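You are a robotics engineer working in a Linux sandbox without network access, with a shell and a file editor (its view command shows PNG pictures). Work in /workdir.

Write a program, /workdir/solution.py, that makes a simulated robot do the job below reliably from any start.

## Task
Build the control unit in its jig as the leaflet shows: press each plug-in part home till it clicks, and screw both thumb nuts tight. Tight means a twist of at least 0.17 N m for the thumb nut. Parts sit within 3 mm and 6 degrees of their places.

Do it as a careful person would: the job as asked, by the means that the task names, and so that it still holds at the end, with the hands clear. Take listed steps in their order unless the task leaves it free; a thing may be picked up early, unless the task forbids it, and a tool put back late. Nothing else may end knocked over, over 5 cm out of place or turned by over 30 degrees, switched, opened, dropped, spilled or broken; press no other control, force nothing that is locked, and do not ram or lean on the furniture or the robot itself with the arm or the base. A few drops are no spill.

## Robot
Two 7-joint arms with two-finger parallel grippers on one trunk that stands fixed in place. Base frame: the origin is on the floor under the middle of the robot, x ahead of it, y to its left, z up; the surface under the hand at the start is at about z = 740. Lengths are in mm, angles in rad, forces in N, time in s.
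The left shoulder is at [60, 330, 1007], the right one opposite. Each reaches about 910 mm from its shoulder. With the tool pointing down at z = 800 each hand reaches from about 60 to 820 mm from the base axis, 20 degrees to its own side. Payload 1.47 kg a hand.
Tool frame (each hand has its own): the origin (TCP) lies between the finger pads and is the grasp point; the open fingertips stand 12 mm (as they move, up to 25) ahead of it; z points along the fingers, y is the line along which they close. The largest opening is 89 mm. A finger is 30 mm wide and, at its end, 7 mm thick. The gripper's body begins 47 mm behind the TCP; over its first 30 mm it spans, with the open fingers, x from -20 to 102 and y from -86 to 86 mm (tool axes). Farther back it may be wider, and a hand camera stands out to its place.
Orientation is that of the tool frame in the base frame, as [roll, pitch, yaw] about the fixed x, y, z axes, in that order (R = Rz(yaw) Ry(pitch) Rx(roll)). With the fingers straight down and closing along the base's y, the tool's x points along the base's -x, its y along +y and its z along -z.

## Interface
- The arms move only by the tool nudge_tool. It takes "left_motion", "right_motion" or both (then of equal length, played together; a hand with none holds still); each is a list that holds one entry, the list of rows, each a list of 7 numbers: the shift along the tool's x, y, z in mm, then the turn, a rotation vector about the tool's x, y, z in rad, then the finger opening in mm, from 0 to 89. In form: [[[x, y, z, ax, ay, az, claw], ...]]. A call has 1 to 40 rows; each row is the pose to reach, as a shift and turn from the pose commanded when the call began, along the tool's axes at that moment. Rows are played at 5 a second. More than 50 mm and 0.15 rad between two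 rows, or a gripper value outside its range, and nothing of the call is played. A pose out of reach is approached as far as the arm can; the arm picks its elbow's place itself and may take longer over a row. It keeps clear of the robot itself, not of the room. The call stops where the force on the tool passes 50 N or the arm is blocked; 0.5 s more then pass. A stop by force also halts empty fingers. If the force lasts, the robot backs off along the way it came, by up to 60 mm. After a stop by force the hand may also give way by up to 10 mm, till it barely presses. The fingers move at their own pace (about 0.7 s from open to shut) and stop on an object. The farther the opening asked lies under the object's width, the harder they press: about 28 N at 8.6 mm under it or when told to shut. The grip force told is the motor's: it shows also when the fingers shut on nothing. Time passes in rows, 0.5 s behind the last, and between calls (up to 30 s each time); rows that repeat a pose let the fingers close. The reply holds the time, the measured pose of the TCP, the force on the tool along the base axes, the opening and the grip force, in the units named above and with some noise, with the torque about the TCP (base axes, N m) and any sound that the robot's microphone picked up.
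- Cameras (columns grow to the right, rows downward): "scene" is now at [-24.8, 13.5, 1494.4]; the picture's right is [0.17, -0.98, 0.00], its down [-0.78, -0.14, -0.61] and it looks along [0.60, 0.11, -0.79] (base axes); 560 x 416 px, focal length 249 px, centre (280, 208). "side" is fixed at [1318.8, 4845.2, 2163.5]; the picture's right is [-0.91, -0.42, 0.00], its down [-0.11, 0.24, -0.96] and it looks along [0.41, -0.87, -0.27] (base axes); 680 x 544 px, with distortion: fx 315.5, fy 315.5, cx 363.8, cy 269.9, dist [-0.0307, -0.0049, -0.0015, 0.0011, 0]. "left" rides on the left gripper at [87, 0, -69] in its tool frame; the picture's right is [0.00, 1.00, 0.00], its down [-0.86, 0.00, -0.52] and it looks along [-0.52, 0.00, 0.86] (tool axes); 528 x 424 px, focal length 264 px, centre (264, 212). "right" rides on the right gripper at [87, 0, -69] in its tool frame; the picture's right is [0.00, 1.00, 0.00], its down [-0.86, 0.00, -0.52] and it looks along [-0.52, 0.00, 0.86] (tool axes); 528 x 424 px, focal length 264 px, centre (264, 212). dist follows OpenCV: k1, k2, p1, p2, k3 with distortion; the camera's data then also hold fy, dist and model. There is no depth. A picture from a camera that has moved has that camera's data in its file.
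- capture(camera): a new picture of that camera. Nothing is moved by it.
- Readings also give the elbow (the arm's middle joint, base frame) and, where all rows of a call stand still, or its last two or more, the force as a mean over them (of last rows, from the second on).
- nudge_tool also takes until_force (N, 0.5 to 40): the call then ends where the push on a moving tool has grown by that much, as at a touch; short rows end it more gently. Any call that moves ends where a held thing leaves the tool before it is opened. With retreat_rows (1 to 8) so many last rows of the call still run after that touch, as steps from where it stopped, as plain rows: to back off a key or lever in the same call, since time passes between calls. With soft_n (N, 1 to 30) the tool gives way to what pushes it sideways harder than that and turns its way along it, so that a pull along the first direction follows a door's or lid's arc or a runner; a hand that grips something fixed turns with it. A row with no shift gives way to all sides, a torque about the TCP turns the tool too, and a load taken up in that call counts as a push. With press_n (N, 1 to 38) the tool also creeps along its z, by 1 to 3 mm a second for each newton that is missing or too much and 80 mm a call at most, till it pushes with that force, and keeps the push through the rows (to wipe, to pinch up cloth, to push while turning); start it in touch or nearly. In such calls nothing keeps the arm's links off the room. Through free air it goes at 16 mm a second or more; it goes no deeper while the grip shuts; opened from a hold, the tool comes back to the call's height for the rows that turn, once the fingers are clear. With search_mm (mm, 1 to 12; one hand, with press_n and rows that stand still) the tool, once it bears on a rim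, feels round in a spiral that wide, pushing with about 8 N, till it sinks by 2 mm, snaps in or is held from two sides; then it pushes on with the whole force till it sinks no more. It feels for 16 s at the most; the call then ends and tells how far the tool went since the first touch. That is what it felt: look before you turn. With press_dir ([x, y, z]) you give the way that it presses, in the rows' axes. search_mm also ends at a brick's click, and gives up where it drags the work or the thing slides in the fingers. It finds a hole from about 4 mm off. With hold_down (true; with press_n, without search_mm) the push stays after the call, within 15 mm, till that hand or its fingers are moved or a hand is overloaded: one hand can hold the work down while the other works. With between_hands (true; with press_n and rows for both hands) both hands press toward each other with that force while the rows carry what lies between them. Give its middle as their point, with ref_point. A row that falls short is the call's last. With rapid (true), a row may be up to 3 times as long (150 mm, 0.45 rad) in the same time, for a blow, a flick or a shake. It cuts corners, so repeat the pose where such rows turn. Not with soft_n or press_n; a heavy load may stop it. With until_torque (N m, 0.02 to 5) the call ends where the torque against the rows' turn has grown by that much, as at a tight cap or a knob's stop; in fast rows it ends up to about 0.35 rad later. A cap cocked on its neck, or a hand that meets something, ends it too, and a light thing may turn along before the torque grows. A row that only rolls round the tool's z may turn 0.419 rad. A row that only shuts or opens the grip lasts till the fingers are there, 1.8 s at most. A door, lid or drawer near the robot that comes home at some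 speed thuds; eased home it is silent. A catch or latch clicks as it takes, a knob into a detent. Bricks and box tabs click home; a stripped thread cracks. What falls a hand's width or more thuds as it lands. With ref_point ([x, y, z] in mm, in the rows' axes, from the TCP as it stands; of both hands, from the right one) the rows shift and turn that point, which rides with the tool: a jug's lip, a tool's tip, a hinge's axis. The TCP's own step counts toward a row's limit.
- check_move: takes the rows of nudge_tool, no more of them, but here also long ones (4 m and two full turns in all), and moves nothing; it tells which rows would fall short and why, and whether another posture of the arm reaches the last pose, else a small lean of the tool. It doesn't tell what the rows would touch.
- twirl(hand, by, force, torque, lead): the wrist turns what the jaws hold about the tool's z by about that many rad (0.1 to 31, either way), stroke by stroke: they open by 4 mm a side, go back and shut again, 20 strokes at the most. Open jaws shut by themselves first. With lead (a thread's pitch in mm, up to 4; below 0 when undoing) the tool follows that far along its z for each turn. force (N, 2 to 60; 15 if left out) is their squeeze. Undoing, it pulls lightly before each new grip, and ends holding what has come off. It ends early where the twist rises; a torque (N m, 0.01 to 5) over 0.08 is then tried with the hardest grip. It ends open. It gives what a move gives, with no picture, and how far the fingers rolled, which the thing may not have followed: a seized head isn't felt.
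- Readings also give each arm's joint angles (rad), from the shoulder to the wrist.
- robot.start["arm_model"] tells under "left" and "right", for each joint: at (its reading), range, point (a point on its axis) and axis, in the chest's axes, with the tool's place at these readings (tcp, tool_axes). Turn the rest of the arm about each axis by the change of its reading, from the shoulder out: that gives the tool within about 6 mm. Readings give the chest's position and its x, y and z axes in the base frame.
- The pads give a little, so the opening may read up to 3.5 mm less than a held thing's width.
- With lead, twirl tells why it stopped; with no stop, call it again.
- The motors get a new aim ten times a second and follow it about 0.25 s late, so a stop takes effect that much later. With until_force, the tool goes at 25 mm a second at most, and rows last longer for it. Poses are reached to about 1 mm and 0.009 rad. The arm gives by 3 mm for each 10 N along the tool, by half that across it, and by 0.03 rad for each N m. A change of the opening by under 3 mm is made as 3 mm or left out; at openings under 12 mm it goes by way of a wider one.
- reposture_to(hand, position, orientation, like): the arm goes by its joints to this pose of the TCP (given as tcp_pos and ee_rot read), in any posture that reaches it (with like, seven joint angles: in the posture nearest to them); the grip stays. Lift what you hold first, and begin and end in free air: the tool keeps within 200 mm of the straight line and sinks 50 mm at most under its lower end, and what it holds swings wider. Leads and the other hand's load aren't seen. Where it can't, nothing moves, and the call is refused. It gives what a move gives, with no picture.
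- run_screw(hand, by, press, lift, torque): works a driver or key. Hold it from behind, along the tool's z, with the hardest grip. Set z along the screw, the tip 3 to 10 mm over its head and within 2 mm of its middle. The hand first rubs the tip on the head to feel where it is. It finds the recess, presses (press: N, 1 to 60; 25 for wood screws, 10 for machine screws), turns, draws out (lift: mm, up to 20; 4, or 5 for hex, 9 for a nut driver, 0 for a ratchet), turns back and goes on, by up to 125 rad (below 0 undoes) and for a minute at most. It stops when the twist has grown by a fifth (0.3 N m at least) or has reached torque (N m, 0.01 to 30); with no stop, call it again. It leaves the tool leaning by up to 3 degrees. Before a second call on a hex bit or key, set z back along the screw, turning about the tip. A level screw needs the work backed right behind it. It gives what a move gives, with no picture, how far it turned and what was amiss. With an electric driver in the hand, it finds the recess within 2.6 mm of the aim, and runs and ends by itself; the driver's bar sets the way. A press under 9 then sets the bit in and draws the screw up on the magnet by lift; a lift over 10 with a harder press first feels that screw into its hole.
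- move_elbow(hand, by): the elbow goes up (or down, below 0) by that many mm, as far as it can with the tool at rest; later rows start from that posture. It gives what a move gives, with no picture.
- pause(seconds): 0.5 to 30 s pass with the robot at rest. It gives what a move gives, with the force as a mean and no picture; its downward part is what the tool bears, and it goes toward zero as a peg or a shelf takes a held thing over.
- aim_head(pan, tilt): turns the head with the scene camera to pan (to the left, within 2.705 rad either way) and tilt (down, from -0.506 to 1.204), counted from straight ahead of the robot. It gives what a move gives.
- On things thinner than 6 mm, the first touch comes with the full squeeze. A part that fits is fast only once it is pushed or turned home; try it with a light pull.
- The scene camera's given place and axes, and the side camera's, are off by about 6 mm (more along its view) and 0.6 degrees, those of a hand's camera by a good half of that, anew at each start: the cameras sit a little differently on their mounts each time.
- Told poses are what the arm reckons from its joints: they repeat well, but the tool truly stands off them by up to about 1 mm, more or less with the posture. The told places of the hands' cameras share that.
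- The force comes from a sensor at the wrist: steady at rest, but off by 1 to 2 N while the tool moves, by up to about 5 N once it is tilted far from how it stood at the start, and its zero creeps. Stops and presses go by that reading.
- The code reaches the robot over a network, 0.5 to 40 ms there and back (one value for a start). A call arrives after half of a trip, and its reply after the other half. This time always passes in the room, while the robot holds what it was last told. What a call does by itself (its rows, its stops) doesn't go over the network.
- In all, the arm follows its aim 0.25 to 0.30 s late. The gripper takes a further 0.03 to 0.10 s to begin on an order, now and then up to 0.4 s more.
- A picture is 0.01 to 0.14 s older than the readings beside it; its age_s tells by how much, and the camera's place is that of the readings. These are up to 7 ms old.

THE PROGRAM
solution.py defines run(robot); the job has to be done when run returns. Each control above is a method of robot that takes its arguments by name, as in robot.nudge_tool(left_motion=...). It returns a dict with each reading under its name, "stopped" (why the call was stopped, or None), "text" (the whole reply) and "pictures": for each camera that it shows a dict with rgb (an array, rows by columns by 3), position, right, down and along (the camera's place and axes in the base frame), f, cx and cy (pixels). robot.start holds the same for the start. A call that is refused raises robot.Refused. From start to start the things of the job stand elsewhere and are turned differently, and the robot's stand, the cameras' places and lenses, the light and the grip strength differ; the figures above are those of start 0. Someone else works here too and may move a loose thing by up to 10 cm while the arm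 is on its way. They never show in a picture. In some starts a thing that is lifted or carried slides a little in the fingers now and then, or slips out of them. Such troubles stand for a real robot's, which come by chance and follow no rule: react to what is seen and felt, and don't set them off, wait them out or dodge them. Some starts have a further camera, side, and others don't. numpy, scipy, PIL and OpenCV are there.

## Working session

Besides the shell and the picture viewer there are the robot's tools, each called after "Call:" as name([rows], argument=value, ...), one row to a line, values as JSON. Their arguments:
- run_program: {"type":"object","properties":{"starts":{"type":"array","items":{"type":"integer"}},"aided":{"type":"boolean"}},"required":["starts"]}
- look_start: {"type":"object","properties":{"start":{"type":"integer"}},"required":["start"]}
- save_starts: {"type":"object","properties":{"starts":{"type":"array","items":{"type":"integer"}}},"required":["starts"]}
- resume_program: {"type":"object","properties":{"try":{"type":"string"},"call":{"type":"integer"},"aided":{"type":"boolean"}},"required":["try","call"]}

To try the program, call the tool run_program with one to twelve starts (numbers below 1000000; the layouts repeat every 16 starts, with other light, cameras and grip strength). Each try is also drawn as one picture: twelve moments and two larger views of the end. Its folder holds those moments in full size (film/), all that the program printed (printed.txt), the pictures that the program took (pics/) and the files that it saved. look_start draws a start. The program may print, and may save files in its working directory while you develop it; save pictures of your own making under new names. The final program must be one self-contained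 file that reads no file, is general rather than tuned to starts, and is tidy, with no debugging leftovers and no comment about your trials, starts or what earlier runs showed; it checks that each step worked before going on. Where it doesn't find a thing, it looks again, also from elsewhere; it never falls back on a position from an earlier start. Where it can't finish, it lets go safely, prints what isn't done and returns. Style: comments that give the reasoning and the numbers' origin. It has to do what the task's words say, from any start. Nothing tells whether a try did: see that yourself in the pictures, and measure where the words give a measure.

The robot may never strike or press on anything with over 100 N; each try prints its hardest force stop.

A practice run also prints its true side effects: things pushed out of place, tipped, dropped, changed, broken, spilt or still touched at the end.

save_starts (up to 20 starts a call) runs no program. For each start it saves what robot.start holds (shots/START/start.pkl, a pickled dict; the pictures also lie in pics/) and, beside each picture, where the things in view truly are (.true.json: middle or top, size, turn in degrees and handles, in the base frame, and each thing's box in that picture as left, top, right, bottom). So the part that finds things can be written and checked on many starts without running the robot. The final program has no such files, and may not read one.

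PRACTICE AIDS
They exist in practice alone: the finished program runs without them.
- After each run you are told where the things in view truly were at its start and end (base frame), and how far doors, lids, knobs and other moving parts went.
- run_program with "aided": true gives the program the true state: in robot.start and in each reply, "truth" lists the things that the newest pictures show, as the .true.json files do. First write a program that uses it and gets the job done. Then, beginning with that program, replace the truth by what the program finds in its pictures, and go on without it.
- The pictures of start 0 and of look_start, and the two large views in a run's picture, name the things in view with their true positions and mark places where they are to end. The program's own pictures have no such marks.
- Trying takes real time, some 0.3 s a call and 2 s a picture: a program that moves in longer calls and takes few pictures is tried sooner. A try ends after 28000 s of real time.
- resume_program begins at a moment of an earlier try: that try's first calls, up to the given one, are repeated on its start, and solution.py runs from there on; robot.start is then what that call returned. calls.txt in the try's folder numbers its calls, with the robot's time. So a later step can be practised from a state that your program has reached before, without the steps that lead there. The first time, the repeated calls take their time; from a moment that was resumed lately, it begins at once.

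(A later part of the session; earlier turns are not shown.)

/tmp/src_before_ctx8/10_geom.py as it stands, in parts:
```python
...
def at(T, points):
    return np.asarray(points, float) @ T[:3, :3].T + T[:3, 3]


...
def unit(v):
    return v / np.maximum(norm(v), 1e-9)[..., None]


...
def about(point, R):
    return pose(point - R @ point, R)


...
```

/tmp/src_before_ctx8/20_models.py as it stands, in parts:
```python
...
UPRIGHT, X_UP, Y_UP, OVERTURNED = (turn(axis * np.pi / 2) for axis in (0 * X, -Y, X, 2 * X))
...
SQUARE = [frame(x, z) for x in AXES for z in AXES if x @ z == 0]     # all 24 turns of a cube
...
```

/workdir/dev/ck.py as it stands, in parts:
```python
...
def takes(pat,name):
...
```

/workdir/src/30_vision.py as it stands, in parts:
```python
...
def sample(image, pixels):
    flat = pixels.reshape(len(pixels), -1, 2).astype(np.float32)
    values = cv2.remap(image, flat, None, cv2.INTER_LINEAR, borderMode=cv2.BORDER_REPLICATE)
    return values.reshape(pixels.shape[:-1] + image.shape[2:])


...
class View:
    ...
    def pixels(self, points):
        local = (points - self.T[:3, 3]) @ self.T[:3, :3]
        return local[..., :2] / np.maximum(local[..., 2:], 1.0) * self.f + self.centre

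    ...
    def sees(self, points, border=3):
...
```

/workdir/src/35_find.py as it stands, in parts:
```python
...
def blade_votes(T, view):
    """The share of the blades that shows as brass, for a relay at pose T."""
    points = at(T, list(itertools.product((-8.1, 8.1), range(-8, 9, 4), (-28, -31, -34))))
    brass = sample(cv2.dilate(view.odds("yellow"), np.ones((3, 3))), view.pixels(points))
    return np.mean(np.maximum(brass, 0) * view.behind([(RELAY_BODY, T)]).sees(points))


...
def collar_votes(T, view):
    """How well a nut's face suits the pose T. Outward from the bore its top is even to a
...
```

View /workdir/v/m.png

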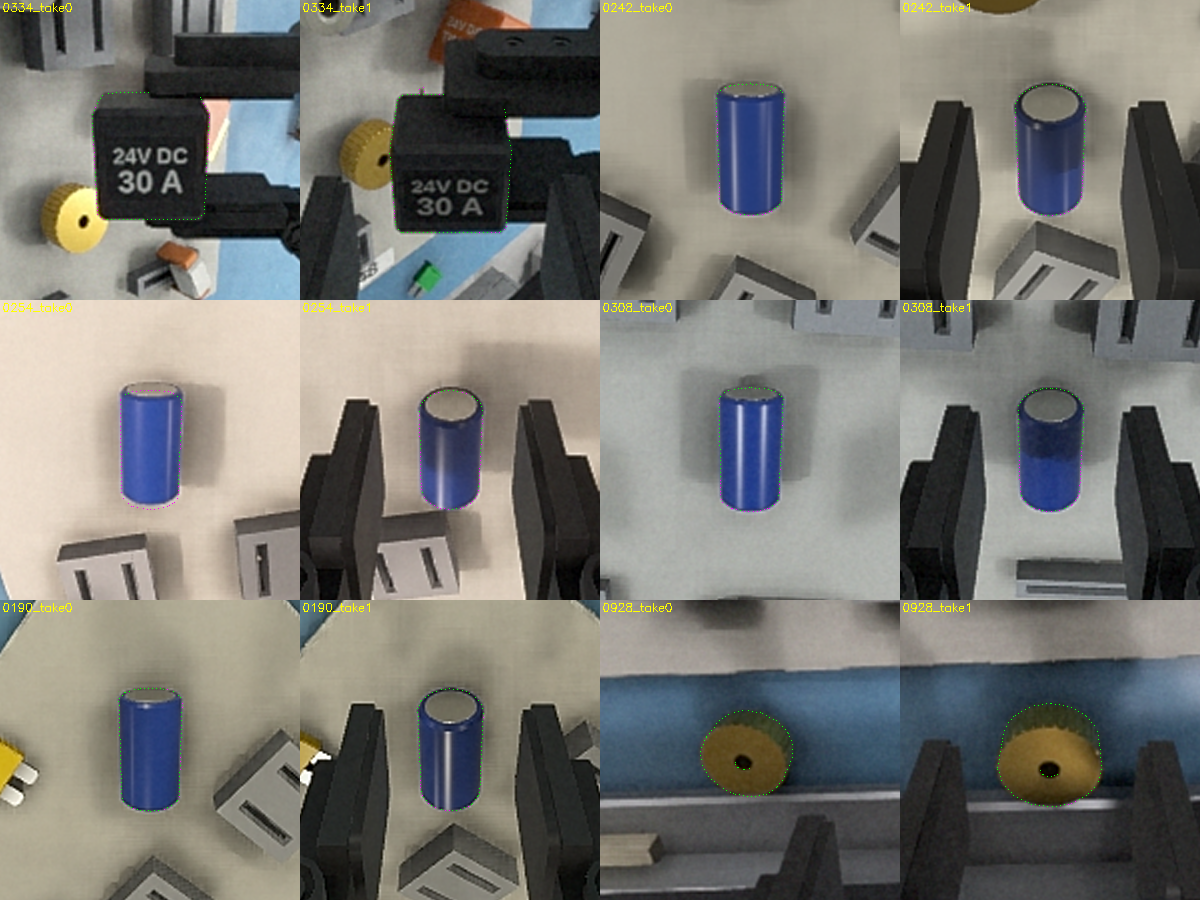

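```bash
cd /workdir && cat src/40_bench.py
```

```text
# ---------------------------------------------------------------------------
# What is known of the bench.
# ---------------------------------------------------------------------------
LOOK_ALIKES = {"black": ("dark", "hole"), "yellow": ("gold", "stop")}
LEAST_RATING, SURE_RATING = 0.28, 0.6
MAT_AREA = (250, -480), (950, 850)                # opposite corners, as are the next two
WORK_AREA = (280, -440), (900, 480)               # the mat, as far as the hands reach over it
BEHIND_WORK = (680, -200), (960, 500)


class Room:
    """The table and the bodies on it, as something to keep clear of."""

    def __init__(self, points, table):
        self.points, self.table = points[np.argsort(points[:, 2])], table
        self.heights = self.points[:, 2].copy()

    def around(self, point, radius):
        return Room(self.points[norm(self.points - point) < radius], self.table)

    def clearance(self, shape, T, limit):
        corners = at(T, shape.points)
        low, high = corners.min(0) - limit, corners.max(0) + limit
        points = self.points[np.searchsorted(self.heights, low[2]):]
        points = points[((points > low) & (points < high)).all(1)]
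        return min(corners[:, 2].min() - self.table, shape.distance(at(inv(T), points), limit))


class Bench:
    def __init__(self):
        self.table = 740.0
        self.large = {}                           # shape: pose
        self.fitted = []                          # (shape, pose) of the small parts in the unit
        self.loose = []                           # sightings of the others
        self.empty_places = []                    # where the fingers have shut on nothing
        self.rim = None                           # the lines that bound the mat

    def bodies(self, loose=False):
        return [*self.large.items(), *self.fitted, *((part.kind.shape, part.T) for part in self.loose if loose)]

    def wanted(self, kind):
        return kind.count - sum(shape is kind.shape for shape, _ in self.fitted)

    def known(self, kind):
        """The loose parts of a kind, as many as are still to be fitted, surest first."""
        parts = [part for part in self.loose if part.kind is kind]
        return sorted(parts, key=lambda part: -part.rating)[:self.wanted(kind)]

    def remember(self, part):
        if part.kind.large:
            self.large[part.kind.shape] = part.T
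        else:
            self.loose.append(part)

    def forget(self, part):
        self.large.pop(part.kind.shape, None)
        self.loose = [other for other in self.loose if other is not part]

    def settle(self, shape, fit, least=0.13):
        """Note where a large thing is, if the fit is good enough. Heights are seen less
        well than places, so one that seems to stand on the table is put exactly on it."""
        note("settle", fit and fit.support, fit and fit.T[:3, 3], fit and fit.T[2, :2])
        if not fit or fit.support < least:
            return False
        flat = pose([*fit.T[:2, 3], self.table], turn(heading(fit.T[:3, 0]) * Z))
        self.large[shape] = fit.T if np.greater(apart(flat, fit.T), (8, 0.015)).any() else flat
        return True

    def seek(self, shape, views, area):
        return self.settle(shape, find_large(shape, views, Plan(*area, 4), self.table))

    def follow_tray(self, xy, views):
        """The tray lies loose and may have crept, and its holders leave the fingers
        little room: so it is fitted in the same views as a part on it or beside it."""
        T = self.large[TRAY]
        if (abs(at(inv(T), [*xy, self.table])) < TRAY.high + 30).all():
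            self.settle(TRAY, Fit(TRAY, T, views, FLAT_SLACK, (12, 8, 5, 3, 2, 1.5), 4, True), 0.22)

    def room(self):
        skins = [at(T, shape.skin) for shape, T in self.bodies(loose=True)]
        return Room(np.vstack([np.zeros((0, 3))] + skins), self.table)

    def floors(self, xy, sizes=(16, 30, 44)):
        """The heights of the table, the large and the fitted things on rings round a place."""
        around = np.vstack([rod(*xy[:2], size, self.table, self.table) for size in sizes])
        eye, tops = around.mean(0) + 1000 * Z, np.zeros(len(around))
        for shape, T in self.bodies():
            depth = shape.cast(at(inv(T), eye), (around - eye) @ T[:3, :3])[0]
            tops = np.maximum(tops, 1000 * (1 - depth))
        return self.table + tops

    def ground(self, plan):
        """All over a plan, the height at which a part could lie: on what is 10 mm wide or more."""
        tops = plan.relief([body for body in self.bodies() if body[0] is not LEAFLET], self.table)
        return cv2.morphologyEx(tops, cv2.MORPH_OPEN, np.ones((5, 5)))

    def explained(self, colours=None):
        """The solids of these colours (None: of all) in the large and the fitted things,
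        the leaflet with its drawings, and the loose parts that are beyond doubt."""
        sure = [(part.kind.shape, part.T) for part in self.loose if part.rating > SURE_RATING]
        return [at(T, corners) for shape, T in sure for corners in shape.corners] + [
            at(T, corners) for shape, T in self.bodies()
            for colour, corners in zip(shape.colours, shape.corners)
            if (not colours or colour in colours or shape is LEAFLET) and corners is not TRAY.corners[0]]

    def spots(self, kind, views, plan):
        """Places where the kind's colour gathers and nothing known explains it."""
        if kind is SPACER:
            return self.spacer_spots(views, plan)
        found = plan.colour(views, self.ground(plan) + kind.body.min() / 2, kind.colour, 0,
                            self.explained({kind.colour, *LOOK_ALIKES.get(kind.colour, ())}))
        size = np.sqrt(np.sort(kind.body)[1:].prod())
        share = plan.blur(found, 0.6 * size) * self.on_mat(plan.xy)
        # A link shows only thin strips of copper, so little has to be enough.
        return plan.peaks(share, 0.012 if kind is LINK else 0.025, size)[:kind.count + 3]

    def spacer_spots(self, views, plan):
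        """A spacer has the tray's colour. One that stands is known by its bore, one
        that lies by edges that nothing known explains."""
        hidden = self.explained() + list(at(self.large[TRAY], TRAY.edges[TRAY.owners == 0, :2]))
        bores = plan.blend(views, self.ground(plan) + SPACER.height, lambda view, points:
                           cv2.dilate(view.bores(points), np.ones((5, 5))), self.explained({"board", "post"}))
        edges = plan.blend(views, self.ground(plan) + 7, lambda view, points:
                           sample(view.edges, view.pixels(points)), hidden)
        inside = self.on_mat(plan.xy, 12)
        return (plan.peaks(plan.blur(bores, 2) * inside, 0.15, 14)[:8]
                + plan.peaks(plan.blur(edges, 8) * inside, 0.15, 30)[:4])

    def take_stock(self, view_sets, plan):
        """Renew what is known of the loose parts within the plan, large ones first.
        Each set of views is of one camera; a part is fitted in the set that sees it best."""
        def seen(kind, xy):
            # It lies on what is round about, or else on something narrow right under it.
            floors, parts = self.floors(xy), []
            low, under = np.percentile(floors, 25), np.median(self.floors(xy, [8]))
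            levels, point = [low] + [under] * int(under > low + 12), np.array([*xy, low + 8])
            for chosen in sorted((best_views(own, point, 3) for own in view_sets),
                                 key=lambda best: sum(norm(view.T[:3, 3] - point) - 600 for view in best[:2])):
                if chosen and all(part.rating < SURE_RATING for part in parts):
                    part = best_of(sight(kind, xy, floor, floors, chosen) for floor in levels)
                    # One view is easier to satisfy, and each empty grasp there raises doubt.
                    doubts = sum(norm(part.middle - place) < 15 for place in self.empty_places)
                    part.rating -= 0.12 * (len(chosen) == 1) + 0.04 * doubts
                    if (part.rating > LEAST_RATING and self.on_mat(part.middle[:2], -10)
                            and best_views(chosen, part.middle, 1, 15) and not self.in_fitted(part)):
                        parts.append(part)
            return parts

        views, found = [view for own in view_sets for view in own], []
        elsewhere = [part for part in self.loose if not plan.holds(part.middle)]
        self.loose = list(elsewhere)
        for kind in KINDS:
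            if self.wanted(kind):
                spots = [xy for xy in self.spots(kind, views, plan) if not self.on_leaflet(xy)]
                found += [part for xy in spots for part in seen(kind, xy)]
                # Where two claim a place, the larger has the edge: it explains more.
                found.sort(key=lambda part: -part.rating - part.kind.shape.radius / 55)
                self.believe(found + elsewhere)

    def believe(self, claims):
        """Of the claims to one place the first holds, unless it is weak and there are
        enough better ones of its kind."""
        self.loose = []
        for part in claims:
            if not any(map(part.overlaps, self.loose)):
                self.loose.append(part)
        surplus = [part for part in self.loose if part not in self.known(part.kind) and (
            part.rating < SURE_RATING or any(other.kind is not part.kind and part.overlaps(other)
                                             for other in claims))]
        if surplus:
            self.believe([part for part in claims if part not in surplus])

    def free_places(self):
        """Points on the mat or the tray with even ground for a part and room for the fingers."""
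        plan = Plan(*WORK_AREA, 8)
        tops = plan.relief(self.bodies(loose=True), self.table)
        part, hand = (cv2.getStructuringElement(cv2.MORPH_ELLIPSE, (size, size)) for size in (7, 9))
        free = (cv2.dilate(tops, hand) - cv2.erode(tops, part) < 1) & (tops < self.table + 7)
        return plan.points(tops)[free & self.on_mat(plan.xy, 55)]

    def in_fitted(self, part):
        return any(shape.distance(at(inv(T), [part.middle]), 1) < 0 for shape, T in self.fitted)

    def on_leaflet(self, xy):
        place = at(inv(self.large[LEAFLET]), [*xy, self.table])
        return abs(place[0]) < LEAFLET.high[0] and place[1] > 0

    def on_mat(self, xy, margin=0):
        return (xy @ self.rim[:, :2].T + self.rim[:, 2]).max(-1) < -margin

    def find_mat(self, views):
        plan = Plan(*MAT_AREA, 4)
        mat = cv2.erode(plan.colour(views, self.table, "mat"), np.ones((3, 3))) > 0.3
        _, labels, stats, _ = cv2.connectedComponentsWithStats(mat.astype(np.uint8))
        large = stats[labels, cv2.CC_STAT_AREA] * plan.cell ** 2 > 100 ** 2
        self.rim = ConvexHull(plan.xy[mat & large]).equations
```

```bash
cd /workdir && cat src/50_arm.py
```

```text
# ---------------------------------------------------------------------------
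# Moving an arm.
# ---------------------------------------------------------------------------
HAND_SHADE = 0.25                                 # the share of the light that gets under a hand
EASY_REACH = 520                                  # from the shoulder, with the elbow near square


class Trouble(Exception):
    """A step did not work out. It may be worth another try."""


class Failure(Exception):
    """The job can't go on."""


def way(A, B, speed):
    """Rows for the straight way from A to B, at 5 rows a second."""
    distance, angle = apart(A, B)
    count = int(max(5 * distance / speed, angle / 0.14)) + 1
    return [between(A, B, (row + 1) / count) for row in range(count)]


class Chain:
    """An arm's joints, from the model that the robot gives of it."""

    def __init__(self, model, chest):
        self.zero = np.array(model["at"])
        self.points = at(chest, model["point"])
        self.axes = unit(np.array(model["axis"]) @ chest[:3, :3].T)
        x, _, z = np.array(model["tool_axes"])
        self.tool = chest @ pose(model["tcp"], frame(x, z))
        self.shoulder = self.points[0]
        # Leave room for small moves, and keep the elbow bent: it is straight at 0.4.
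        self.low, self.high = np.transpose(model["range"]) + [[0.12], [-0.12]]
        self.low[3] = 0.76

    def forward(self, joints):
        T, axes, points = np.eye(4), [], []
        for axis, point, angle in zip(self.axes, self.points, joints - self.zero):
            axes.append(T[:3, :3] @ axis)
            points.append(at(T, point))
            T = T @ about(point, turn(axis * angle))
        return T @ self.tool, np.array(axes), np.array(points)

    def refine(self, T, joints):
        """Damped Newton steps from these joints to the pose; None if it isn't reached.
        The upper arm rolls only where nothing else helps, so the elbow stays up."""
        ease = np.array([1, 1, 0.15, 1, 1, 1, 1.0])
        for _ in range(40):
            now, axes, points = self.forward(joints)
            error = np.r_[(T[:3, 3] - now[:3, 3]) / 300, rotvec(T @ inv(now))]
            if abs(error).max() < 3e-4:
                return joints
            slopes = np.c_[np.cross(axes, now[:3, 3] - points) / 300, axes].T
            free = ease
            for _ in range(2):
                eased = slopes * free
                step = free * (eased.T @ np.linalg.solve(eased @ eased.T + 1e-4 * np.eye(6), error))
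                free = ease * np.where(step > 0, joints < self.high, joints > self.low)
            joints = np.clip(joints + step / max(1, 2 * abs(step).max()), self.low, self.high)
        return None

    def solve(self, T):
        """Joints for this pose with the arm in an upright plane, or None."""
        if norm(at(T, [0, 0, -247]) - self.shoulder) > 720:      # wrist beyond the links' lengths
            return None
        joints = np.array([heading(T[:3, 3] - self.shoulder) * self.axes[0, 2], 0.2, 0, 1.8, 0, 1.2, 0])
        now, axes, _ = self.forward(joints)
        roll = rotvec(align(T[:3, 2], now[:3, 2]) @ T[:3, :3] @ now[:3, :3].T) @ axes[6]
        for last in [roll] + [roll - np.sign(roll) * 2 * np.pi] * int(abs(roll) > 2):
            found = self.refine(T, np.clip([*joints[:6], last], self.low, self.high))
            if found is not None and abs(found[2]) < 0.9:
                return found
        return None


class Arm:
    """One arm with its gripper and camera. All poses are in the base frame."""

    def __init__(self, robot, name, readings, bench):
        self.robot, self.name, self.readings, self.bench = robot, name, readings, bench
        chest = pose(readings["chest position"], np.transpose(readings["chest axes"]))
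        self.chain = Chain(readings["arm_model"][name], chest)
        self.side = np.sign(self.chain.shoulder[1])
        self.other, self.parked, self.clicked, self.knocks = None, False, False, 0
        self.idle = np.zeros(3)                   # the force read in free air, near the present pose
        self.mount, self.gain = CAMERA, np.full(3, 1 / 160)
        # The tool's pose as told with a picture is the steadier one; fix leads to it.
        self.fix = np.zeros(3)
        self.aim, self.claw = self.told, 89.0     # what was last commanded
        self.load, self.grip = None, None         # the kind held, and its pose in the tool frame

    def reading(self, what):
        return np.array(self.readings[f"{self.name}_{what}"], float)

    @property
    def told(self):
        R = Rotation.from_euler("xyz", self.reading("ee_rot")).as_matrix()
        return pose(self.reading("tcp_pos"), R)

    @property
    def tool(self):
        return pose(self.fix) @ self.told

    @property
    def goal(self):
        return pose(self.fix) @ self.aim

    @property
    def gap(self):
        return max(0.0, float(self.reading("finger_gap")))

    def reaches(self, T):
        return self.chain.solve(T) is not None

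    def call(self, control, **arguments):
        try:
            reply = getattr(self.robot, control)(**arguments)
        except self.robot.Refused as refusal:
            raise Trouble(f"{control} was refused: {refusal}") from None
        self.readings.update(reply)
        self.clicked |= any(sound in str(reply.get("heard")) for sound in ("snap", "click"))
        self.knocks += any(words in str(reply.get("stopped")) for words in ("its limit", "blocked"))
        return reply

    def bodies(self):
        return [(fingers(self.gap), self.tool), (knuckles(self.gap), self.tool)]

    def look(self, shade=1.0):
        picture = self.call("capture", camera=self.name)["pictures"][self.name]
        camera = pose(picture["position"], frame(picture["right"], picture["along"]))
        self.fix = (camera @ inv(CAMERA) - self.told)[:3, 3]
        return View(picture, self.tool @ self.mount, self.bodies(), self.gain, shade)

    def calibrate(self, views):
        """Find how the camera sits on its mount from where it sees its own fingers,
        and its colour cast from the mat. Returns the views, corrected."""
        self.gain = balance(views)
        own = [View(view.picture, self.mount, [(knuckles(self.gap), np.eye(4))], self.gain)
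               for view in views]
        # The fingers say little about the camera's pitch; square_up finds that.
        fit = Fit(fingers(self.gap), np.eye(4), own, (9, 9, 9, 0.005, 1e-5, 0.005),
                  (14, 10, 6, 4, 2, 1.5))
        change = inv(self.mount) @ inv(fit.T) @ self.mount
        self.mount = self.mount @ change
        return [view.remounted(change, self.gain) for view in views]

    def square_up(self, shape, T, views):
        """Find how the camera is turned, from a fixed thing seen with the wrist turned
        three ways. It is turned about the fingertips, which so stay where they were seen."""
        yaw, extra = heading(T[:3, 3] - self.chain.shoulder), []
        for swing in (-1.6, 0, 1.6):
            self.go(pose(T[:3, 3] + 125 * Z, down(yaw + swing)))
            extra.append(self.look())
        hinge, change, moved = at(inv(self.mount), 10 * Z), np.eye(4), np.zeros(9)
        for reach in (7, 5, 3, 2, 1.5):
            rows = []
            for view in (view.remounted(change, self.gain) for view in extra):
                slopes, *rest = edge_rows(shape, T, view, T[:3, 3], reach, 4, True)
                turning = slopes[:, 3:] + np.cross(T[:3, 3] - at(view.T, hinge), slopes[:, :3])
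                rows.append((np.c_[slopes, -turning @ view.T[:3, :3]], *rest))
            step = robust_step(rows, reach, (5, 5, 5, 0.001, 0.001, 0.05, 0.01, 0.01, 2e-4), moved)[0]
            moved += step
            T = pose(step[:3]) @ about(T[:3, 3], turn(step[3:6])) @ T
            change = change @ about(hinge, turn(step[6:]))
        self.mount, T[2, 3] = self.mount @ change, self.bench.table
        return T, [view.remounted(change, self.gain) for view in views + extra]

    def play(self, poses, claw=None, **options):
        """Send the tool through these poses, one row each."""
        self.claw = self.claw if claw is None else float(np.clip(claw, 0, 89))
        steps = [inv(self.goal) @ T for T in poses]
        rows = [np.r_[step[:3, 3], rotvec(step), self.claw].tolist() for step in steps]
        reply = self.call("nudge_tool", **{f"{self.name}_motion": [rows]}, **options)
        self.aim, self.parked = self.aim @ steps[-1], False
        if reply["stopped"] or np.greater(apart(self.aim, self.told), (1.5, 0.015)).any():
            self.aim = self.told                  # the next rows count from where it got to
        return reply

    def line(self, *targets, speed=150, claw=None):
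        """Straight moves through free air."""
        poses = [T for leg in zip((self.goal, *targets), targets) for T in way(*leg, speed)]
        for first in range(0, len(poses), 40):
            self.check(self.play(poses[first:first + 40], claw))

    def feel(self, T, force=6, creep=4):
        """A straight move that ends at a touch. Its last creep mm go at 5 mm/s, so
        that the arm's lag adds only some 4 N. Returns how far it fell short."""
        distance = apart(self.goal, T)[0]
        left = np.arange(min(creep, int(distance)), -1, -1.0)
        count = min(int((distance - left[0]) / 5) + 1, 40 - len(left))
        left = np.r_[np.linspace(distance, left[0], count + 1)[1:-1], left]
        poses = [between(T, self.goal, share) for share in left / max(distance, 1e-6)]
        stopped = self.play(poses, until_force=force)["stopped"]
        return apart(self.tool, T)[0] if stopped else 0.0

    def back_off(self, distance, speed=60):
        self.line(self.goal @ pose([0, 0, -distance]), speed=speed)

    def take(self, kind, T):
        """Shut the fingers on a part at pose T; returns whether they hold it, squared up or
        as it lay. They press hardest from 8.6 mm under its width on, and the pads give by
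        up to 3.5 mm."""
        opening, grips = self.claw, (squared(kind, inv(self.tool) @ T), inv(self.tool) @ T)
        self.play([self.goal], kind.width(grips[0]) - 10)
        for grip in grips:
            if -3.6 < self.gap - kind.width(grip) < 1.5:
                self.load, self.grip = kind, grip
                return True
        self.release(opening)
        return False

    @property
    def empty(self):
        return self.gap < self.claw + 2

    def check_load(self):
        if self.empty:
            raise Trouble(f"the {self.load.name} slipped out of the {self.name} hand")

    def regard(self, views):
        """See how the load lies in the fingers now; the last view counts double, as it may
        have slid just before. One camera can't tell a slide along its line of sight, so a
        slide is taken to go mostly along the fingers, as weight and pushes do. A nut or
        a large part also pivots between the pads."""
        kind, found = self.load, []
        views = [view.moved(self.mount @ inv(view.T)) for view in views + views[-1:]]
        slack, reaches, pitches = (0.3, 0.03, 1, 0.001, 0.03, 0.001), (4, 2, 1.5), [0]
        if kind is NUT:
            pitches = [0, 0.3, -0.3]
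        if kind.large:
            slack, reaches, pitches = (2, 0.3, 2, 0.02, 0.05, 0.02), (9, 6, 4, 2, 1.5), [0, 0.12, -0.12]
            views = views[-1:]
        for slide, pitch in itertools.product((0, 3, -3, 6, -6, 9), pitches):
            grip = pose(slide * Z) @ about(tip(self.gap) * Z, turn(pitch * Y)) @ self.grip
            found.append(Sighting(kind, grip, views, slack, reaches, creases=True))
            found[-1].rating -= 0.003 * abs(slide)
        held = best_of(found)
        note("held", kind.name, np.array([f.rating for f in found]).reshape(6, -1).max(1) * 10, at(held.T, kind.top) - at(self.grip, kind.top), rotvec(held.T @ inv(self.grip)))
        self.grip = held.T

    def bear(self, force, shift=0 * Z, **options):
        """Push straight down, shifting the aim at the pace at which the force changes."""
        poses = [pose(shift * (1 - 0.5 ** row)) @ self.goal for row in range(1, 9)]
        reply = self.play(poses, press_n=force, press_dir=(-self.goal[2, :3]).tolist(), **options)
        self.aim = self.told
        note("bear", force, options, self.reading("contact_force"), self.tool[:3, 3], self.clicked)
        return reply

    def press(self):
        """Push down harder and harder till it clicks, then ease off.
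        Under the push the arm yields outward by 0.26 mm/N (measured), which would jam a
        plug, so the aim moves in by as much, and gives way to what side force is left."""
        inward = towards(heading(self.chain.shoulder - self.tool[:3, 3]))
        idle, start, shifts = self.reading("contact_force"), self.tool[2, 3], []
        for last, force in itertools.pairwise((0, 10, 18, 24, 29, 34, 38, 38)):
            sideways = (self.reading("contact_force") - idle) * [1, 1, 0]
            shifts.append(0.26 * (force - last) * inward + 0.3 * sideways)
            if self.bear(force, shifts[-1])["stopped"]:
                return                            # the stop has taken the push off
            if self.clicked or self.reading("contact_force")[2] < force - 4 or self.tool[2, 3] < start - 10:
                break                             # home, or sliding in the fingers
        self.bear(1, -sum(shifts))

    def search(self, radius):
        """Feel round for the way down."""
        self.bear(9, search_mm=radius)
        self.check_load()
        self.bear(1)

    def release(self, opening):
        self.play([self.goal], opening)
        self.load = None

    def check(self, reply):
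        if reply["stopped"]:
            raise Trouble(f"the {self.name} arm stopped: {reply['stopped']}")

    def clear(self, poses, margin):
        """Whether the hand and its load keep this far from everything at all poses."""
        room = self.bench.room()
        bodies = [(hand_hull(round(self.gap)), np.eye(4))]
        bodies.append((self.load.shape, self.grip) if self.load else (hand_hull(89), np.eye(4)))
        return all(room.clearance(shape, T @ place, margin) >= margin
                   for T in poses for shape, place in bodies)

    def raised(self, T, height):
        """The pose above T, drawn in toward the shoulder as far as the reach asks."""
        inward = towards(heading(self.chain.shoulder - T[:3, 3]))
        rise = max(0.0, self.bench.table + height - T[2, 3])
        for pull in range(0, 200, 15):
            above = pose(rise * Z + pull * inward) @ T
            if self.reaches(above):
                return above
        return pose(rise * Z) @ T

    def swing(self, T, joints, splits=2):
        """Go by the joints; where the robot finds no way, in two halves."""
        told = pose(-self.fix) @ T
        try:
            reply = self.call("reposture_to", hand=self.name, position=told[:3, 3].tolist(),
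                              orientation=Rotation.from_matrix(told[:3, :3]).as_euler("xyz").tolist(),
                              like=joints.tolist())
        except Trouble:
            if not splits:
                raise
            halfway = (self.reading("joint angles") + joints) / 2
            self.swing(pose(20 * Z) @ self.chain.forward(halfway)[0], halfway, splits - 1)
            self.swing(T, joints, splits - 1)
        else:
            self.aim, self.parked = self.told if reply["stopped"] else told, False
            self.check(reply)

    def routes(self, T, joints, heights):
        """For each height: the poses there above the tool and above T, and the joints for them."""
        now = self.reading("joint angles")
        for height in heights:
            start, end = self.raised(self.goal, height), self.raised(T, height)
            first, last = self.chain.refine(start, now), self.chain.refine(end, joints)
            if last is not None:
                yield start, end, now if first is None else first, last

    def carry(self, T, joints):
        """Take the load to above T, straight, slowly and no higher than need be, so that it
        won't bounce far if it falls. The tool turns as it would on the joints' own way.
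        Returns whether there was such a way."""
        # From 80 mm on the fingertips pass over any loose part, even one that wasn't seen.
        for start, end, first, last in self.routes(T, joints, range(80, 180, 15)):
            count = int(max(apart(start, end)[0] / 24, abs(last - first).max() / 0.1)) + 2
            steps = np.linspace(first, last, count)[1:-1]
            path = [pose(point, self.chain.forward(step)[0])
                    for point, step in zip(np.linspace(start[:3, 3], end[:3, 3], count)[1:-1], steps)]
            if self.clear(path, 12) and all(self.chain.refine(*pair) is not None for pair in zip(path, steps)):
                self.line(start, start, *path, end)
                note("carried", end[2, 3] - 740, count, apart(self.tool, end)[0], self.reading("joint angles") - last)
                return apart(self.tool, end)[0] < 5
        return False

    def vault(self, T, joints):
        """Swing to above T: over the studs or, if need be, over the leaflet."""
        for start, end, first, last in self.routes(T, joints, (170, 240, 330)):
            if self.clear([self.chain.forward(step)[0] for step in np.linspace(first, last, 16)[1:-1]], 12):
                if apart(self.goal, start)[0] > 3:
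                    self.line(start)
                return self.swing(end, last)
        raise Trouble(f"the {self.name} arm has no free way to {T[:3, 3].round()}")

    def go(self, T, claw=None, alone=True):
        """To any pose in free air: straight if it is near, else up, over and down.
        Nothing on the bench overhangs, so the ways up and down are free."""
        joints = self.chain.solve(T)
        if joints is None:
            raise Trouble(f"{T[:3, 3].round()} is out of the {self.name} arm's reach")
        if alone:
            self.other.park()
        far = abs(joints - self.reading("joint angles")).max() > 0.9
        if (far or not self.clear(way(self.goal, T, 75)[:-1], 6)) and not (self.load and self.carry(T, joints)):
            self.vault(T, joints)
        self.line(T, T, claw=claw)                # the second row lets the arm come to rest
        if np.greater(apart(self.tool, T), (1.5, 0.015)).any():
            self.line(T)

    def approach(self, T, claw=None, alone=True):
        """Come to T from the side, with one picture there and one at T. The arm's posture
        is nearly the same in both, so they tell well where things are from the tool."""
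        aboves, sides = [T @ pose(-35 * Z)], [-50 * X, 55 * Y, -55 * Y]
        if self.load:                             # it stays low, and makes no detour
            aboves = [pose(rise * Z) @ T for rise in (10, 22, 35)]
            sides.sort(key=lambda side: norm(at(T, side) - self.tool[:3, 3]))
        for side, above in itertools.product(sides + [0 * X], aboves):
            aside = above @ pose(side)
            if self.reaches(aside) and self.clear(way(above, aside, 60), 12 if self.load else 8):
                break
        self.go(aside, claw, alone)
        first = self.look(HAND_SHADE)
        self.line(above, T, T, speed=100)
        self.idle = self.reading("contact_force")
        return [first, self.look(HAND_SHADE)]

    def park(self):
        """Out to its own side, high and near the trunk."""
        if not self.parked:
            self.go(pose([300, self.side * 480, 1000], down(0)), alone=False)
            self.parked = True

    def viewpoint(self, xy, height):
        """A free pose with the camera over xy, looking nearly straight down."""
        yaw = heading(xy[:2] - self.chain.shoulder[:2])
        for pull, rise in sorted(itertools.product(range(175, -151, -25), (0, 25, 50, 100)), key=norm):
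            R = down(yaw, 0.35 + pull / 400)
            eye = [*xy[:2], self.bench.table + height + rise] - pull * towards(yaw)
            T = pose(eye - R @ CAMERA[:3, 3], R)
            if self.reaches(T) and self.clear([T], 15):
                return T
        raise Trouble(f"the {self.name} camera can't get over {np.round(xy[:2])}")

    def look_down(self, xy, height):
        self.go(self.viewpoint(np.asarray(xy, float), height), None if self.load else 80)
        return self.look()
```

```bash
cd /workdir && sed -n 1,135p src/30_vision.py; for r in 017 018 020 022; do grep -h -B1 "relay is another way" runs/${r}_*/log.txt | grep take | awk '{print $5}' | sort | uniq -c | tr '\n' ' '; echo $r; done
```

```text
# ---------------------------------------------------------------------------
# Seeing: colours propose where a thing is, its edges say exactly where.
# ---------------------------------------------------------------------------
# Ranges of hue (degrees), saturation and brightness (the mat's is 1) of the
# materials, once a picture is balanced on the mat.
COLOURS = {
    "mat": ((190, 214), (0.2, 0.8), (0.25, 2)),
    "blue": ((216, 239), (0.45, 2), (0.18, 9)),
    "purple": ((242, 280), (0.33, 2), (0.2, 9)),
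    "red": ((-18, 9), (0.42, 2), (0.2, 9)),
    "orange": ((10, 32), (0.33, 2), (0.12, 9)),
    "yellow": ((33, 70), (0.32, 2), (0.12, 9)),
    "green": ((110, 143), (0.45, 2), (0.3, 9)),
    "board": ((130, 170), (0.2, 2), (0.15, 9)),
    "black": (None, (-1, 0.5), (-1, 0.46)),
    "hole": (None, (-1, 2), (-1, 0.6)),
    "white": (None, (-1, 0.24), (0.6, 9)),
    "grey": (None, (-1, 0.2), (0.4, 9)),
}
MAT_RGB = np.array([0.52, 0.78, 1.0])


def sample(image, pixels):
    flat = pixels.reshape(len(pixels), -1, 2).astype(np.float32)
    values = cv2.remap(image, flat, None, cv2.INTER_LINEAR, borderMode=cv2.BORDER_REPLICATE)
    return values.reshape(pixels.shape[:-1] + image.shape[2:])


def balance(views):
    """The gains that give the blue mat its standard colour in these views."""
    few = np.vstack([cv2.blur(view.raw, (3, 3))[::4, ::4] for view in views]).astype(np.float32)
    hue, sat, val = cv2.split(cv2.cvtColor(few, cv2.COLOR_RGB2HSV))
    mat = few[(abs(hue - 205) < 20) & (sat > 0.25) & (sat < 0.8) & (val > 50)]
    return MAT_RGB / np.median(mat[mat[:, 2] >= np.percentile(mat[:, 2], 30)], 0)


class View:
    """One picture, its camera's pose, and the bodies that hide parts of it."""

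    def __init__(self, picture, T, blockers, gain, shade=1.0):
        self.picture, self.T, self.blockers, self.gain = picture, T, list(blockers), gain
        self.shade = shade                        # how little of the light may reach its subject
        self.raw, self.f = picture["rgb"], picture["f"]
        self.centre = np.array([picture["cx"], picture["cy"]]) - 0.5
        self.size = np.array(self.raw.shape[1::-1])
        self.maps, self.colours = {}, {}          # what has been worked out from the picture

    @property
    def rgb(self):
        if "rgb" not in self.maps:
            self.maps["rgb"] = cv2.GaussianBlur((self.raw * self.gain).astype(np.float32), (0, 0), 0.6)
        return self.maps["rgb"]

    @property
    def edges(self):
        """Per pixel: 0 where the picture is even or only grainy, 1 at a clear edge."""
        if "edges" not in self.maps:
            slope = norm(np.dstack(np.gradient(cv2.GaussianBlur(self.rgb, (0, 0), 0.6), axis=(0, 1))))
            self.maps["edges"] = np.clip((slope - 0.025) / 0.07, 0, 1)
        return self.maps["edges"]

    def odds(self, colour):
        """Per pixel: +1 well inside the colour's ranges, -1 well outside."""
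        if colour not in self.colours:
            if len(self.colours) > 2:             # no part has more colours, and memory is dear
                del self.colours[next(iter(self.colours))]
            hue, sat, val = cv2.split(cv2.cvtColor(self.rgb, cv2.COLOR_RGB2HSV))
            sat = sat * val / (val + 0.04)        # grain makes dark pixels look tinted
            hues, sats, vals = COLOURS[colour]
            inside = [(sat - sats[0]) / 0.08, (sats[1] - sat) / 0.08,
                      (val / self.shade - vals[0]) / 0.07, (vals[1] - val) / 0.07]
            if hues:
                off = abs((hue - sum(hues) / 2 + 180) % 360 - 180)
                inside.append(((hues[1] - hues[0]) / 2 - off) / 3)
            # Glare burns a colour out, so it speaks neither for nor against it.
            burnt = cv2.dilate(self.raw.max(2), np.ones((3, 3))) > 250
            self.colours[colour] = np.clip(np.min(inside, 0), burnt - np.float32(1), 1)
        return self.colours[colour]

    def bores(self, points):
        """How clearly each point is dark within a pale ring of 10 mm, from 0 to 1. That is
        the look of a spacer's end, which shows even where its flank has the tray's colour."""
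        ring = rod(0, 0, 10, 0, 0, sides=8) @ self.T[:3, :3].T
        pale = np.min([sample(self.rgb, self.pixels(points + offset)).min(-1) for offset in ring], 0)
        return np.maximum(1 - sample(self.rgb, self.pixels(points)).mean(-1) / (pale + 1e-3), 0)

    def moved(self, motion):
        """The same view, carried along with all that it shows."""
        other = copy.copy(self)
        other.T = motion @ self.T
        other.blockers = [(shape, motion @ T) for shape, T in self.blockers]
        return other

    def remounted(self, change, gain):
        """The same picture, taken by a camera that sits and sees a little differently."""
        return View(self.picture, self.T @ change, self.blockers, gain)

    def behind(self, bodies):
        """The same view, with more bodies that hide parts of it."""
        other = copy.copy(self)
        other.blockers = self.blockers + list(bodies)
        return other

    def pixels(self, points):
        local = (points - self.T[:3, 3]) @ self.T[:3, :3]
        return local[..., :2] / np.maximum(local[..., 2:], 1.0) * self.f + self.centre

    def rays(self, pixels):
        flat = (np.asarray(pixels, float) - self.centre) / self.f
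        return flat @ self.T[:3, :2].T + self.T[:3, 2]

    def ground(self, pixels, z):
        rays = self.rays(pixels)
        return self.T[:3, 3] + rays * (z - self.T[2, 3]) / np.minimum(rays[..., 2:], -1e-3)

    def sees(self, points, border=3):
        pixels = self.pixels(points)
        seen = ((pixels > border) & (pixels < self.size - 1 - border)).all(1)
        for shape, T in self.blockers:
            eye = at(inv(T), self.T[:3, 3])
            seen &= shape.cast(eye, at(inv(T), points) - eye)[0] > 0.997
        return seen


def outline(shape, T, view, spacing=2.5, creases=False):
    """Visible points on a body's contours: place, outward normal in the
    picture, and the solid they belong to."""
    eye = at(inv(T), view.T[:3, 3])
    a, b, left, right = shape.edges.transpose(1, 0, 2)
    facing = [(side * (eye - a)).sum(1) > 0 for side in (left, right)]
    contour = facing[0] != facing[1]
    wanted = contour | (creases & facing[0] & ((left * right).sum(1) < 0.5))
    length = np.minimum(norm(view.pixels(at(T, b)) - view.pixels(at(T, a))), 600) * wanted
    ends = np.cumsum(length)
017
018
020
     26 left 022
```

```bash
cd /workdir && cat > /tmp/lab.py <<'EOF'
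import sys; sys.path.insert(0,'/workdir/dev')
from ck import *
rows=[]
def label(T,view):
    facing = unit(view.T[:3, 3] - T[:3, 3]) @ T[:3, 2]
    pts=at(T,list(itertools.product(range(-7,8,2),range(-7,8,2),[0])))
    return facing,np.mean(sample(view.edges,view.pixels(pts))*view.sees(pts))
for run,n,kind,cost,T,views in takes('022_*','relay'):
    turns = [R for R in SQUARE if R[2, 2] < 0.5]
    poses=[T]+[T @ about(-Z * kind.body[2] / 2, R) for R in turns]
    b=[sum(blade_votes(P,v) for v in views) for P in poses]
    l=[sum(max(f-0.3,0)*e for f,e in (label(P,v) for v in views)) for P in poses]
    rows.append((run,n,kind.name[:3],cost==0,b[0],max(b[1:]),l[0],max(l[1:])))
for ho in (True,False):
  for k in ('bla','ora'):
    A=np.array([r[4:] for r in rows if r[3]==ho and r[2]==k]); print(ho,k,len(A)); print(np.percentile(A,[0,10,50,90,100],0).round(2))
EOF
python /tmp/lab.py
```

```text
True bla 53
[[0.   0.   0.7  0.  ]
 [0.   0.   0.73 0.  ]
 [0.   0.16 0.77 0.  ]
 [0.   0.83 0.82 0.  ]
 [0.03 0.93 0.83 0.  ]]
True ora 8
[[0.   0.   0.54 0.02]
 [0.   0.   0.55 0.03]
 [0.   0.   0.65 0.05]
 [0.   0.12 0.71 0.07]
 [0.   0.13 0.72 0.08]]
False bla 77
[[0.   0.   0.   0.  ]
 [1.   0.01 0.   0.  ]
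 [1.98 0.17 0.   0.07]
 [2.   0.17 0.   0.2 ]
 [2.   1.16 0.19 0.35]]
False ora 12
[[0.62 0.   0.   0.  ]
 [0.7  0.   0.   0.01]
 [1.43 0.   0.   0.06]
 [1.5  0.25 0.15 0.17]
 [2.   0.38 0.22 0.18]]
```

```bash
cd /workdir && dev/sq 022_start105 915 1010 | fold -w 200 | head; dev/sq 022_start93 140 470 | fold -w 200 | head -20;  cat > /tmp/nut.py <<'EOF'
import sys; sys.path.insert(0,'/workdir/dev')
from ck import *
for run,n,kind,cost,T,views in takes('022_*','nut'):
    print(run,n,cost,round(T[2,2],2),[round(collar_votes(T,v),4) for v in views], [round(unit(v.T[:3, 3] - T[:3, 3]) @ T[:3, 2],2) for v in views])
EOF
python /tmp/nut.py
```

```text
928l c1.46 r0.59 !thumb nut is another way round than it seemed 941l c1.45 r0.65 !thumb nut is another way round than it seemed 954l c1.75 r0.68 !thumb nut is another way round than it seemed 963l c1.
89 r0.64 f0.0@5.99 SET 980l c1.35 r0.64 f0.0@6.29 twirled [-0.1 0.2 -2.8] 18.85 twirled [ 0.4 1.3 -5.1] 15.36 twirled [-0.1 -0.1 -4.9] 3.42 TQ twirled [ 0.2 0.3 -0. ] 0.02 TQ nut height -1.63 real 294
8.8965468406677 
after power board 0.74 [ 0.7 0.4 -0. ] 155r c4.15 r0.89 f9.47@12.7 !fingers met something 169r c4.15 r0.91 f9.8@12.82 !fingers met something 183r c4.29 r0.66 f9.18@12.98 !fingers met something 197r c4
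.29 r0.65 f8.03@12.46 !fingers met something 211r c5.2 r0.57 f0.0@6.46 SET 227r c3.95 r0.91 f0.0@4.31 238l c0 r0.68 f0.0@54.17 !left arm stopped: stopped in row 8 (left hand): the held thing left the 
tool 265r c13.46 r0.86 f0.9@4.36 276l c0 r0.68 f0.0@55.96 pressed 0.71 True 308r c4.05 r0.65 !capacitor is another way round than it seemed 317r c4.05 r0.66 !capacitor is another way round than it see
med 328r c4.54 r0.62 !capacitor is another way round than it seemed 341r c4.57 r0.59 !capacitor is another way round than it seemed 354r c1.08 r0.98 f0.0@7.23 SET 373r c4.42 r0.96 f0.0@7.53 384l c0 r0
.48 f0.0@52.77 !left arm stopped: stopped in row 9 (left hand): the held thing left the tool 411r c2.12 r0.77 f0.0@4.66 SET 431r c1.97 r0.83 f0.0@6.74 SET 449r c4.04 r0.73 !capacitor is another way ro
und than it seemed 458r c4.04 r0.64 !capacitor is another way round than it seemed 469r c1.14 r1.01 f0.0@8.33 
02 1005 2.8 -0.87 [np.float64(0.0259), np.float64(0.0199)] [np.float64(0.98), np.float64(0.98)]
02 1023 1.35 -1.0 [np.float64(0.0246), np.float64(0.0063)] [np.float64(0.97), np.float64(0.77)]
02 1054 1.37 -1.0 [np.float64(0.0238), np.float64(0.0072)] [np.float64(0.97), np.float64(0.77)]
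05 892 1.35 -1.0 [np.float64(0.0167), np.float64(0.0024)] [np.float64(0.97), np.float64(0.75)]
05 928 1.46 -1.0 [np.float64(0.0046), np.float64(0.002)] [np.float64(0.79), np.float64(0.75)]
05 941 1.45 -1.0 [np.float64(0.0044), np.float64(0.003)] [np.float64(0.79), np.float64(0.75)]
05 954 1.75 -1.0 [np.float64(0.0045), np.float64(0.0029)] [np.float64(0.78), np.float64(0.73)]
05 963 1.89 -1.0 [np.float64(0.0047), np.float64(0.0023)] [np.float64(0.77), np.float64(0.73)]
05 980 1.35 -1.0 [np.float64(0.0145), np.float64(0.0039)] [np.float64(0.97), np.float64(0.75)]
06 1123 2.2 -0.97 [np.float64(0.0172), np.float64(0.014)] [np.float64(0.9), np.float64(0.88)]
06 1140 1.35 -1.0 [np.float64(0.0159), np.float64(0.0039)] [np.float64(0.97), np.float64(0.76)]
06 1176 1.35 -1.0 [np.float64(0.0053), np.float64(0.0027)] [np.float64(0.8), np.float64(0.76)]
93 1281 2.8 -0.87 [np.float64(0.0207), np.float64(0.0178)] [np.float64(0.97), np.float64(0.98)]
93 1301 1.37 -1.0 [np.float64(0.0082), np.float64(0.0045)] [np.float64(0.81), np.float64(0.78)]
93 1314 1.35 -1.0 [np.float64(0.0205), np.float64(0.0063)] [np.float64(0.97), np.float64(0.78)]
93 1350 2.23 -1.0 [np.float64(0.0071), np.float64(0.0023)] [np.float64(0.81), np.float64(0.77)]
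94 1176 1.47 -1.0 [np.float64(0.0075), np.float64(0.0049)] [np.float64(0.79), np.float64(0.76)]
94 1214 1.35 -1.0 [np.float64(0.0212), np.float64(0.0056)] [np.float64(0.97), np.float64(0.76)]
94 1231 1.35 -1.0 [np.float64(0.0218), np.float64(0.0055)] [np.float64(0.97), np.float64(0.76)]
95 1042 1.35 -1.0 [np.float64(0.009), np.float64(0.0044)] [np.float64(0.97), np.float64(0.77)]
95 1077 1.35 -1.0 [np.float64(0.0116), np.float64(0.0041)] [np.float64(0.97), np.float64(0.77)]
98 865 1.52 -1.0 [np.float64(0.0089), np.float64(0.0068)] [np.float64(0.81), np.float64(0.77)]
98 900 1.35 -1.0 [np.float64(0.0175), np.float64(0.0057)] [np.float64(0.97), np.float64(0.77)]
99 1076 1.35 -1.0 [np.float64(0.0211), np.float64(0.0056)] [np.float64(0.97), np.float64(0.76)]
99 1120 3.83 -1.0 [np.float64(0.0202), np.float64(0.0037)] [np.float64(0.97), np.float64(0.75)]
```

```bash
cd /workdir && cat > /tmp/nut.py <<'EOF'
import sys; sys.path.insert(0,'/workdir/dev')
from ck import *
for pat in ('018_*58','021_*','022_*'):
  for run,n,kind,cost,T,views in takes(pat,'nut'):
    U=T @ about(-Z * kind.body[2] / 2, OVERTURNED)
    a,b=[[collar_votes(P,v)*1000 for v in views] for P in (T,U)]
    print(pat[:3],run,n,np.round(a,1),np.round(b,1),'diff %.1f'%(sum(b)-sum(a)),np.round([unit(v.T[:3, 3] - T[:3, 3]) @ T[:3, 2] for v in views],2))
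EOF
python /tmp/nut.py | awk '{for(i=1;i<=NF;i++) if($i=="diff" && $(i+1)>-12) print}'; grep -n "NUT" src/20_models.py; grep -h "nut is another" runs/02[01]_*/printed.txt | wc -l
```

```text
018 58 1399 [8.6 3.9] [1.2 3.1] diff -8.1 [0.8  0.75]
018 58 1417 [ -9.5 -35.4] [12.5 15.4] diff 72.8 [1.   0.89]
018 58 1434 [-31.  -11.3] [32.6  9.6] diff 84.5 [0.96 0.77]
018 58 1532 [-17.8 -15.2] [18.7  7.3] diff 59.0 [-1.  -0.9]
021 81 548 [9.3 6.7] [14.7  1.6] diff 0.4 [0.8  0.77]
022 05 928 [4.6 2. ] [11.1 13.2] diff 17.7 [0.79 0.75]
022 05 941 [4.4 3. ] [7.7 8.7] diff 9.1 [0.79 0.75]
022 05 954 [4.5 2.9] [6.2 7.3] diff 6.0 [0.78 0.73]
022 05 963 [4.7 2.3] [6.2 2.4] diff 1.6 [0.77 0.73]
022 93 1350 [7.1 2.3] [-1.4  0.3] diff -10.5 [0.81 0.77]
022 94 1176 [7.5 4.9] [10.1  5.1] diff 2.8 [0.79 0.76]
022 98 865 [8.9 6.8] [5.  4.4] diff -6.2 [0.81 0.77]
175:NUT = Kind("thumb nut", 2,
180:KINDS = [MODULE, BLACK_RELAY, ORANGE_RELAY, COPPER, CAPACITOR, NUT, LINK, *FUSES, SPACER]
0
```

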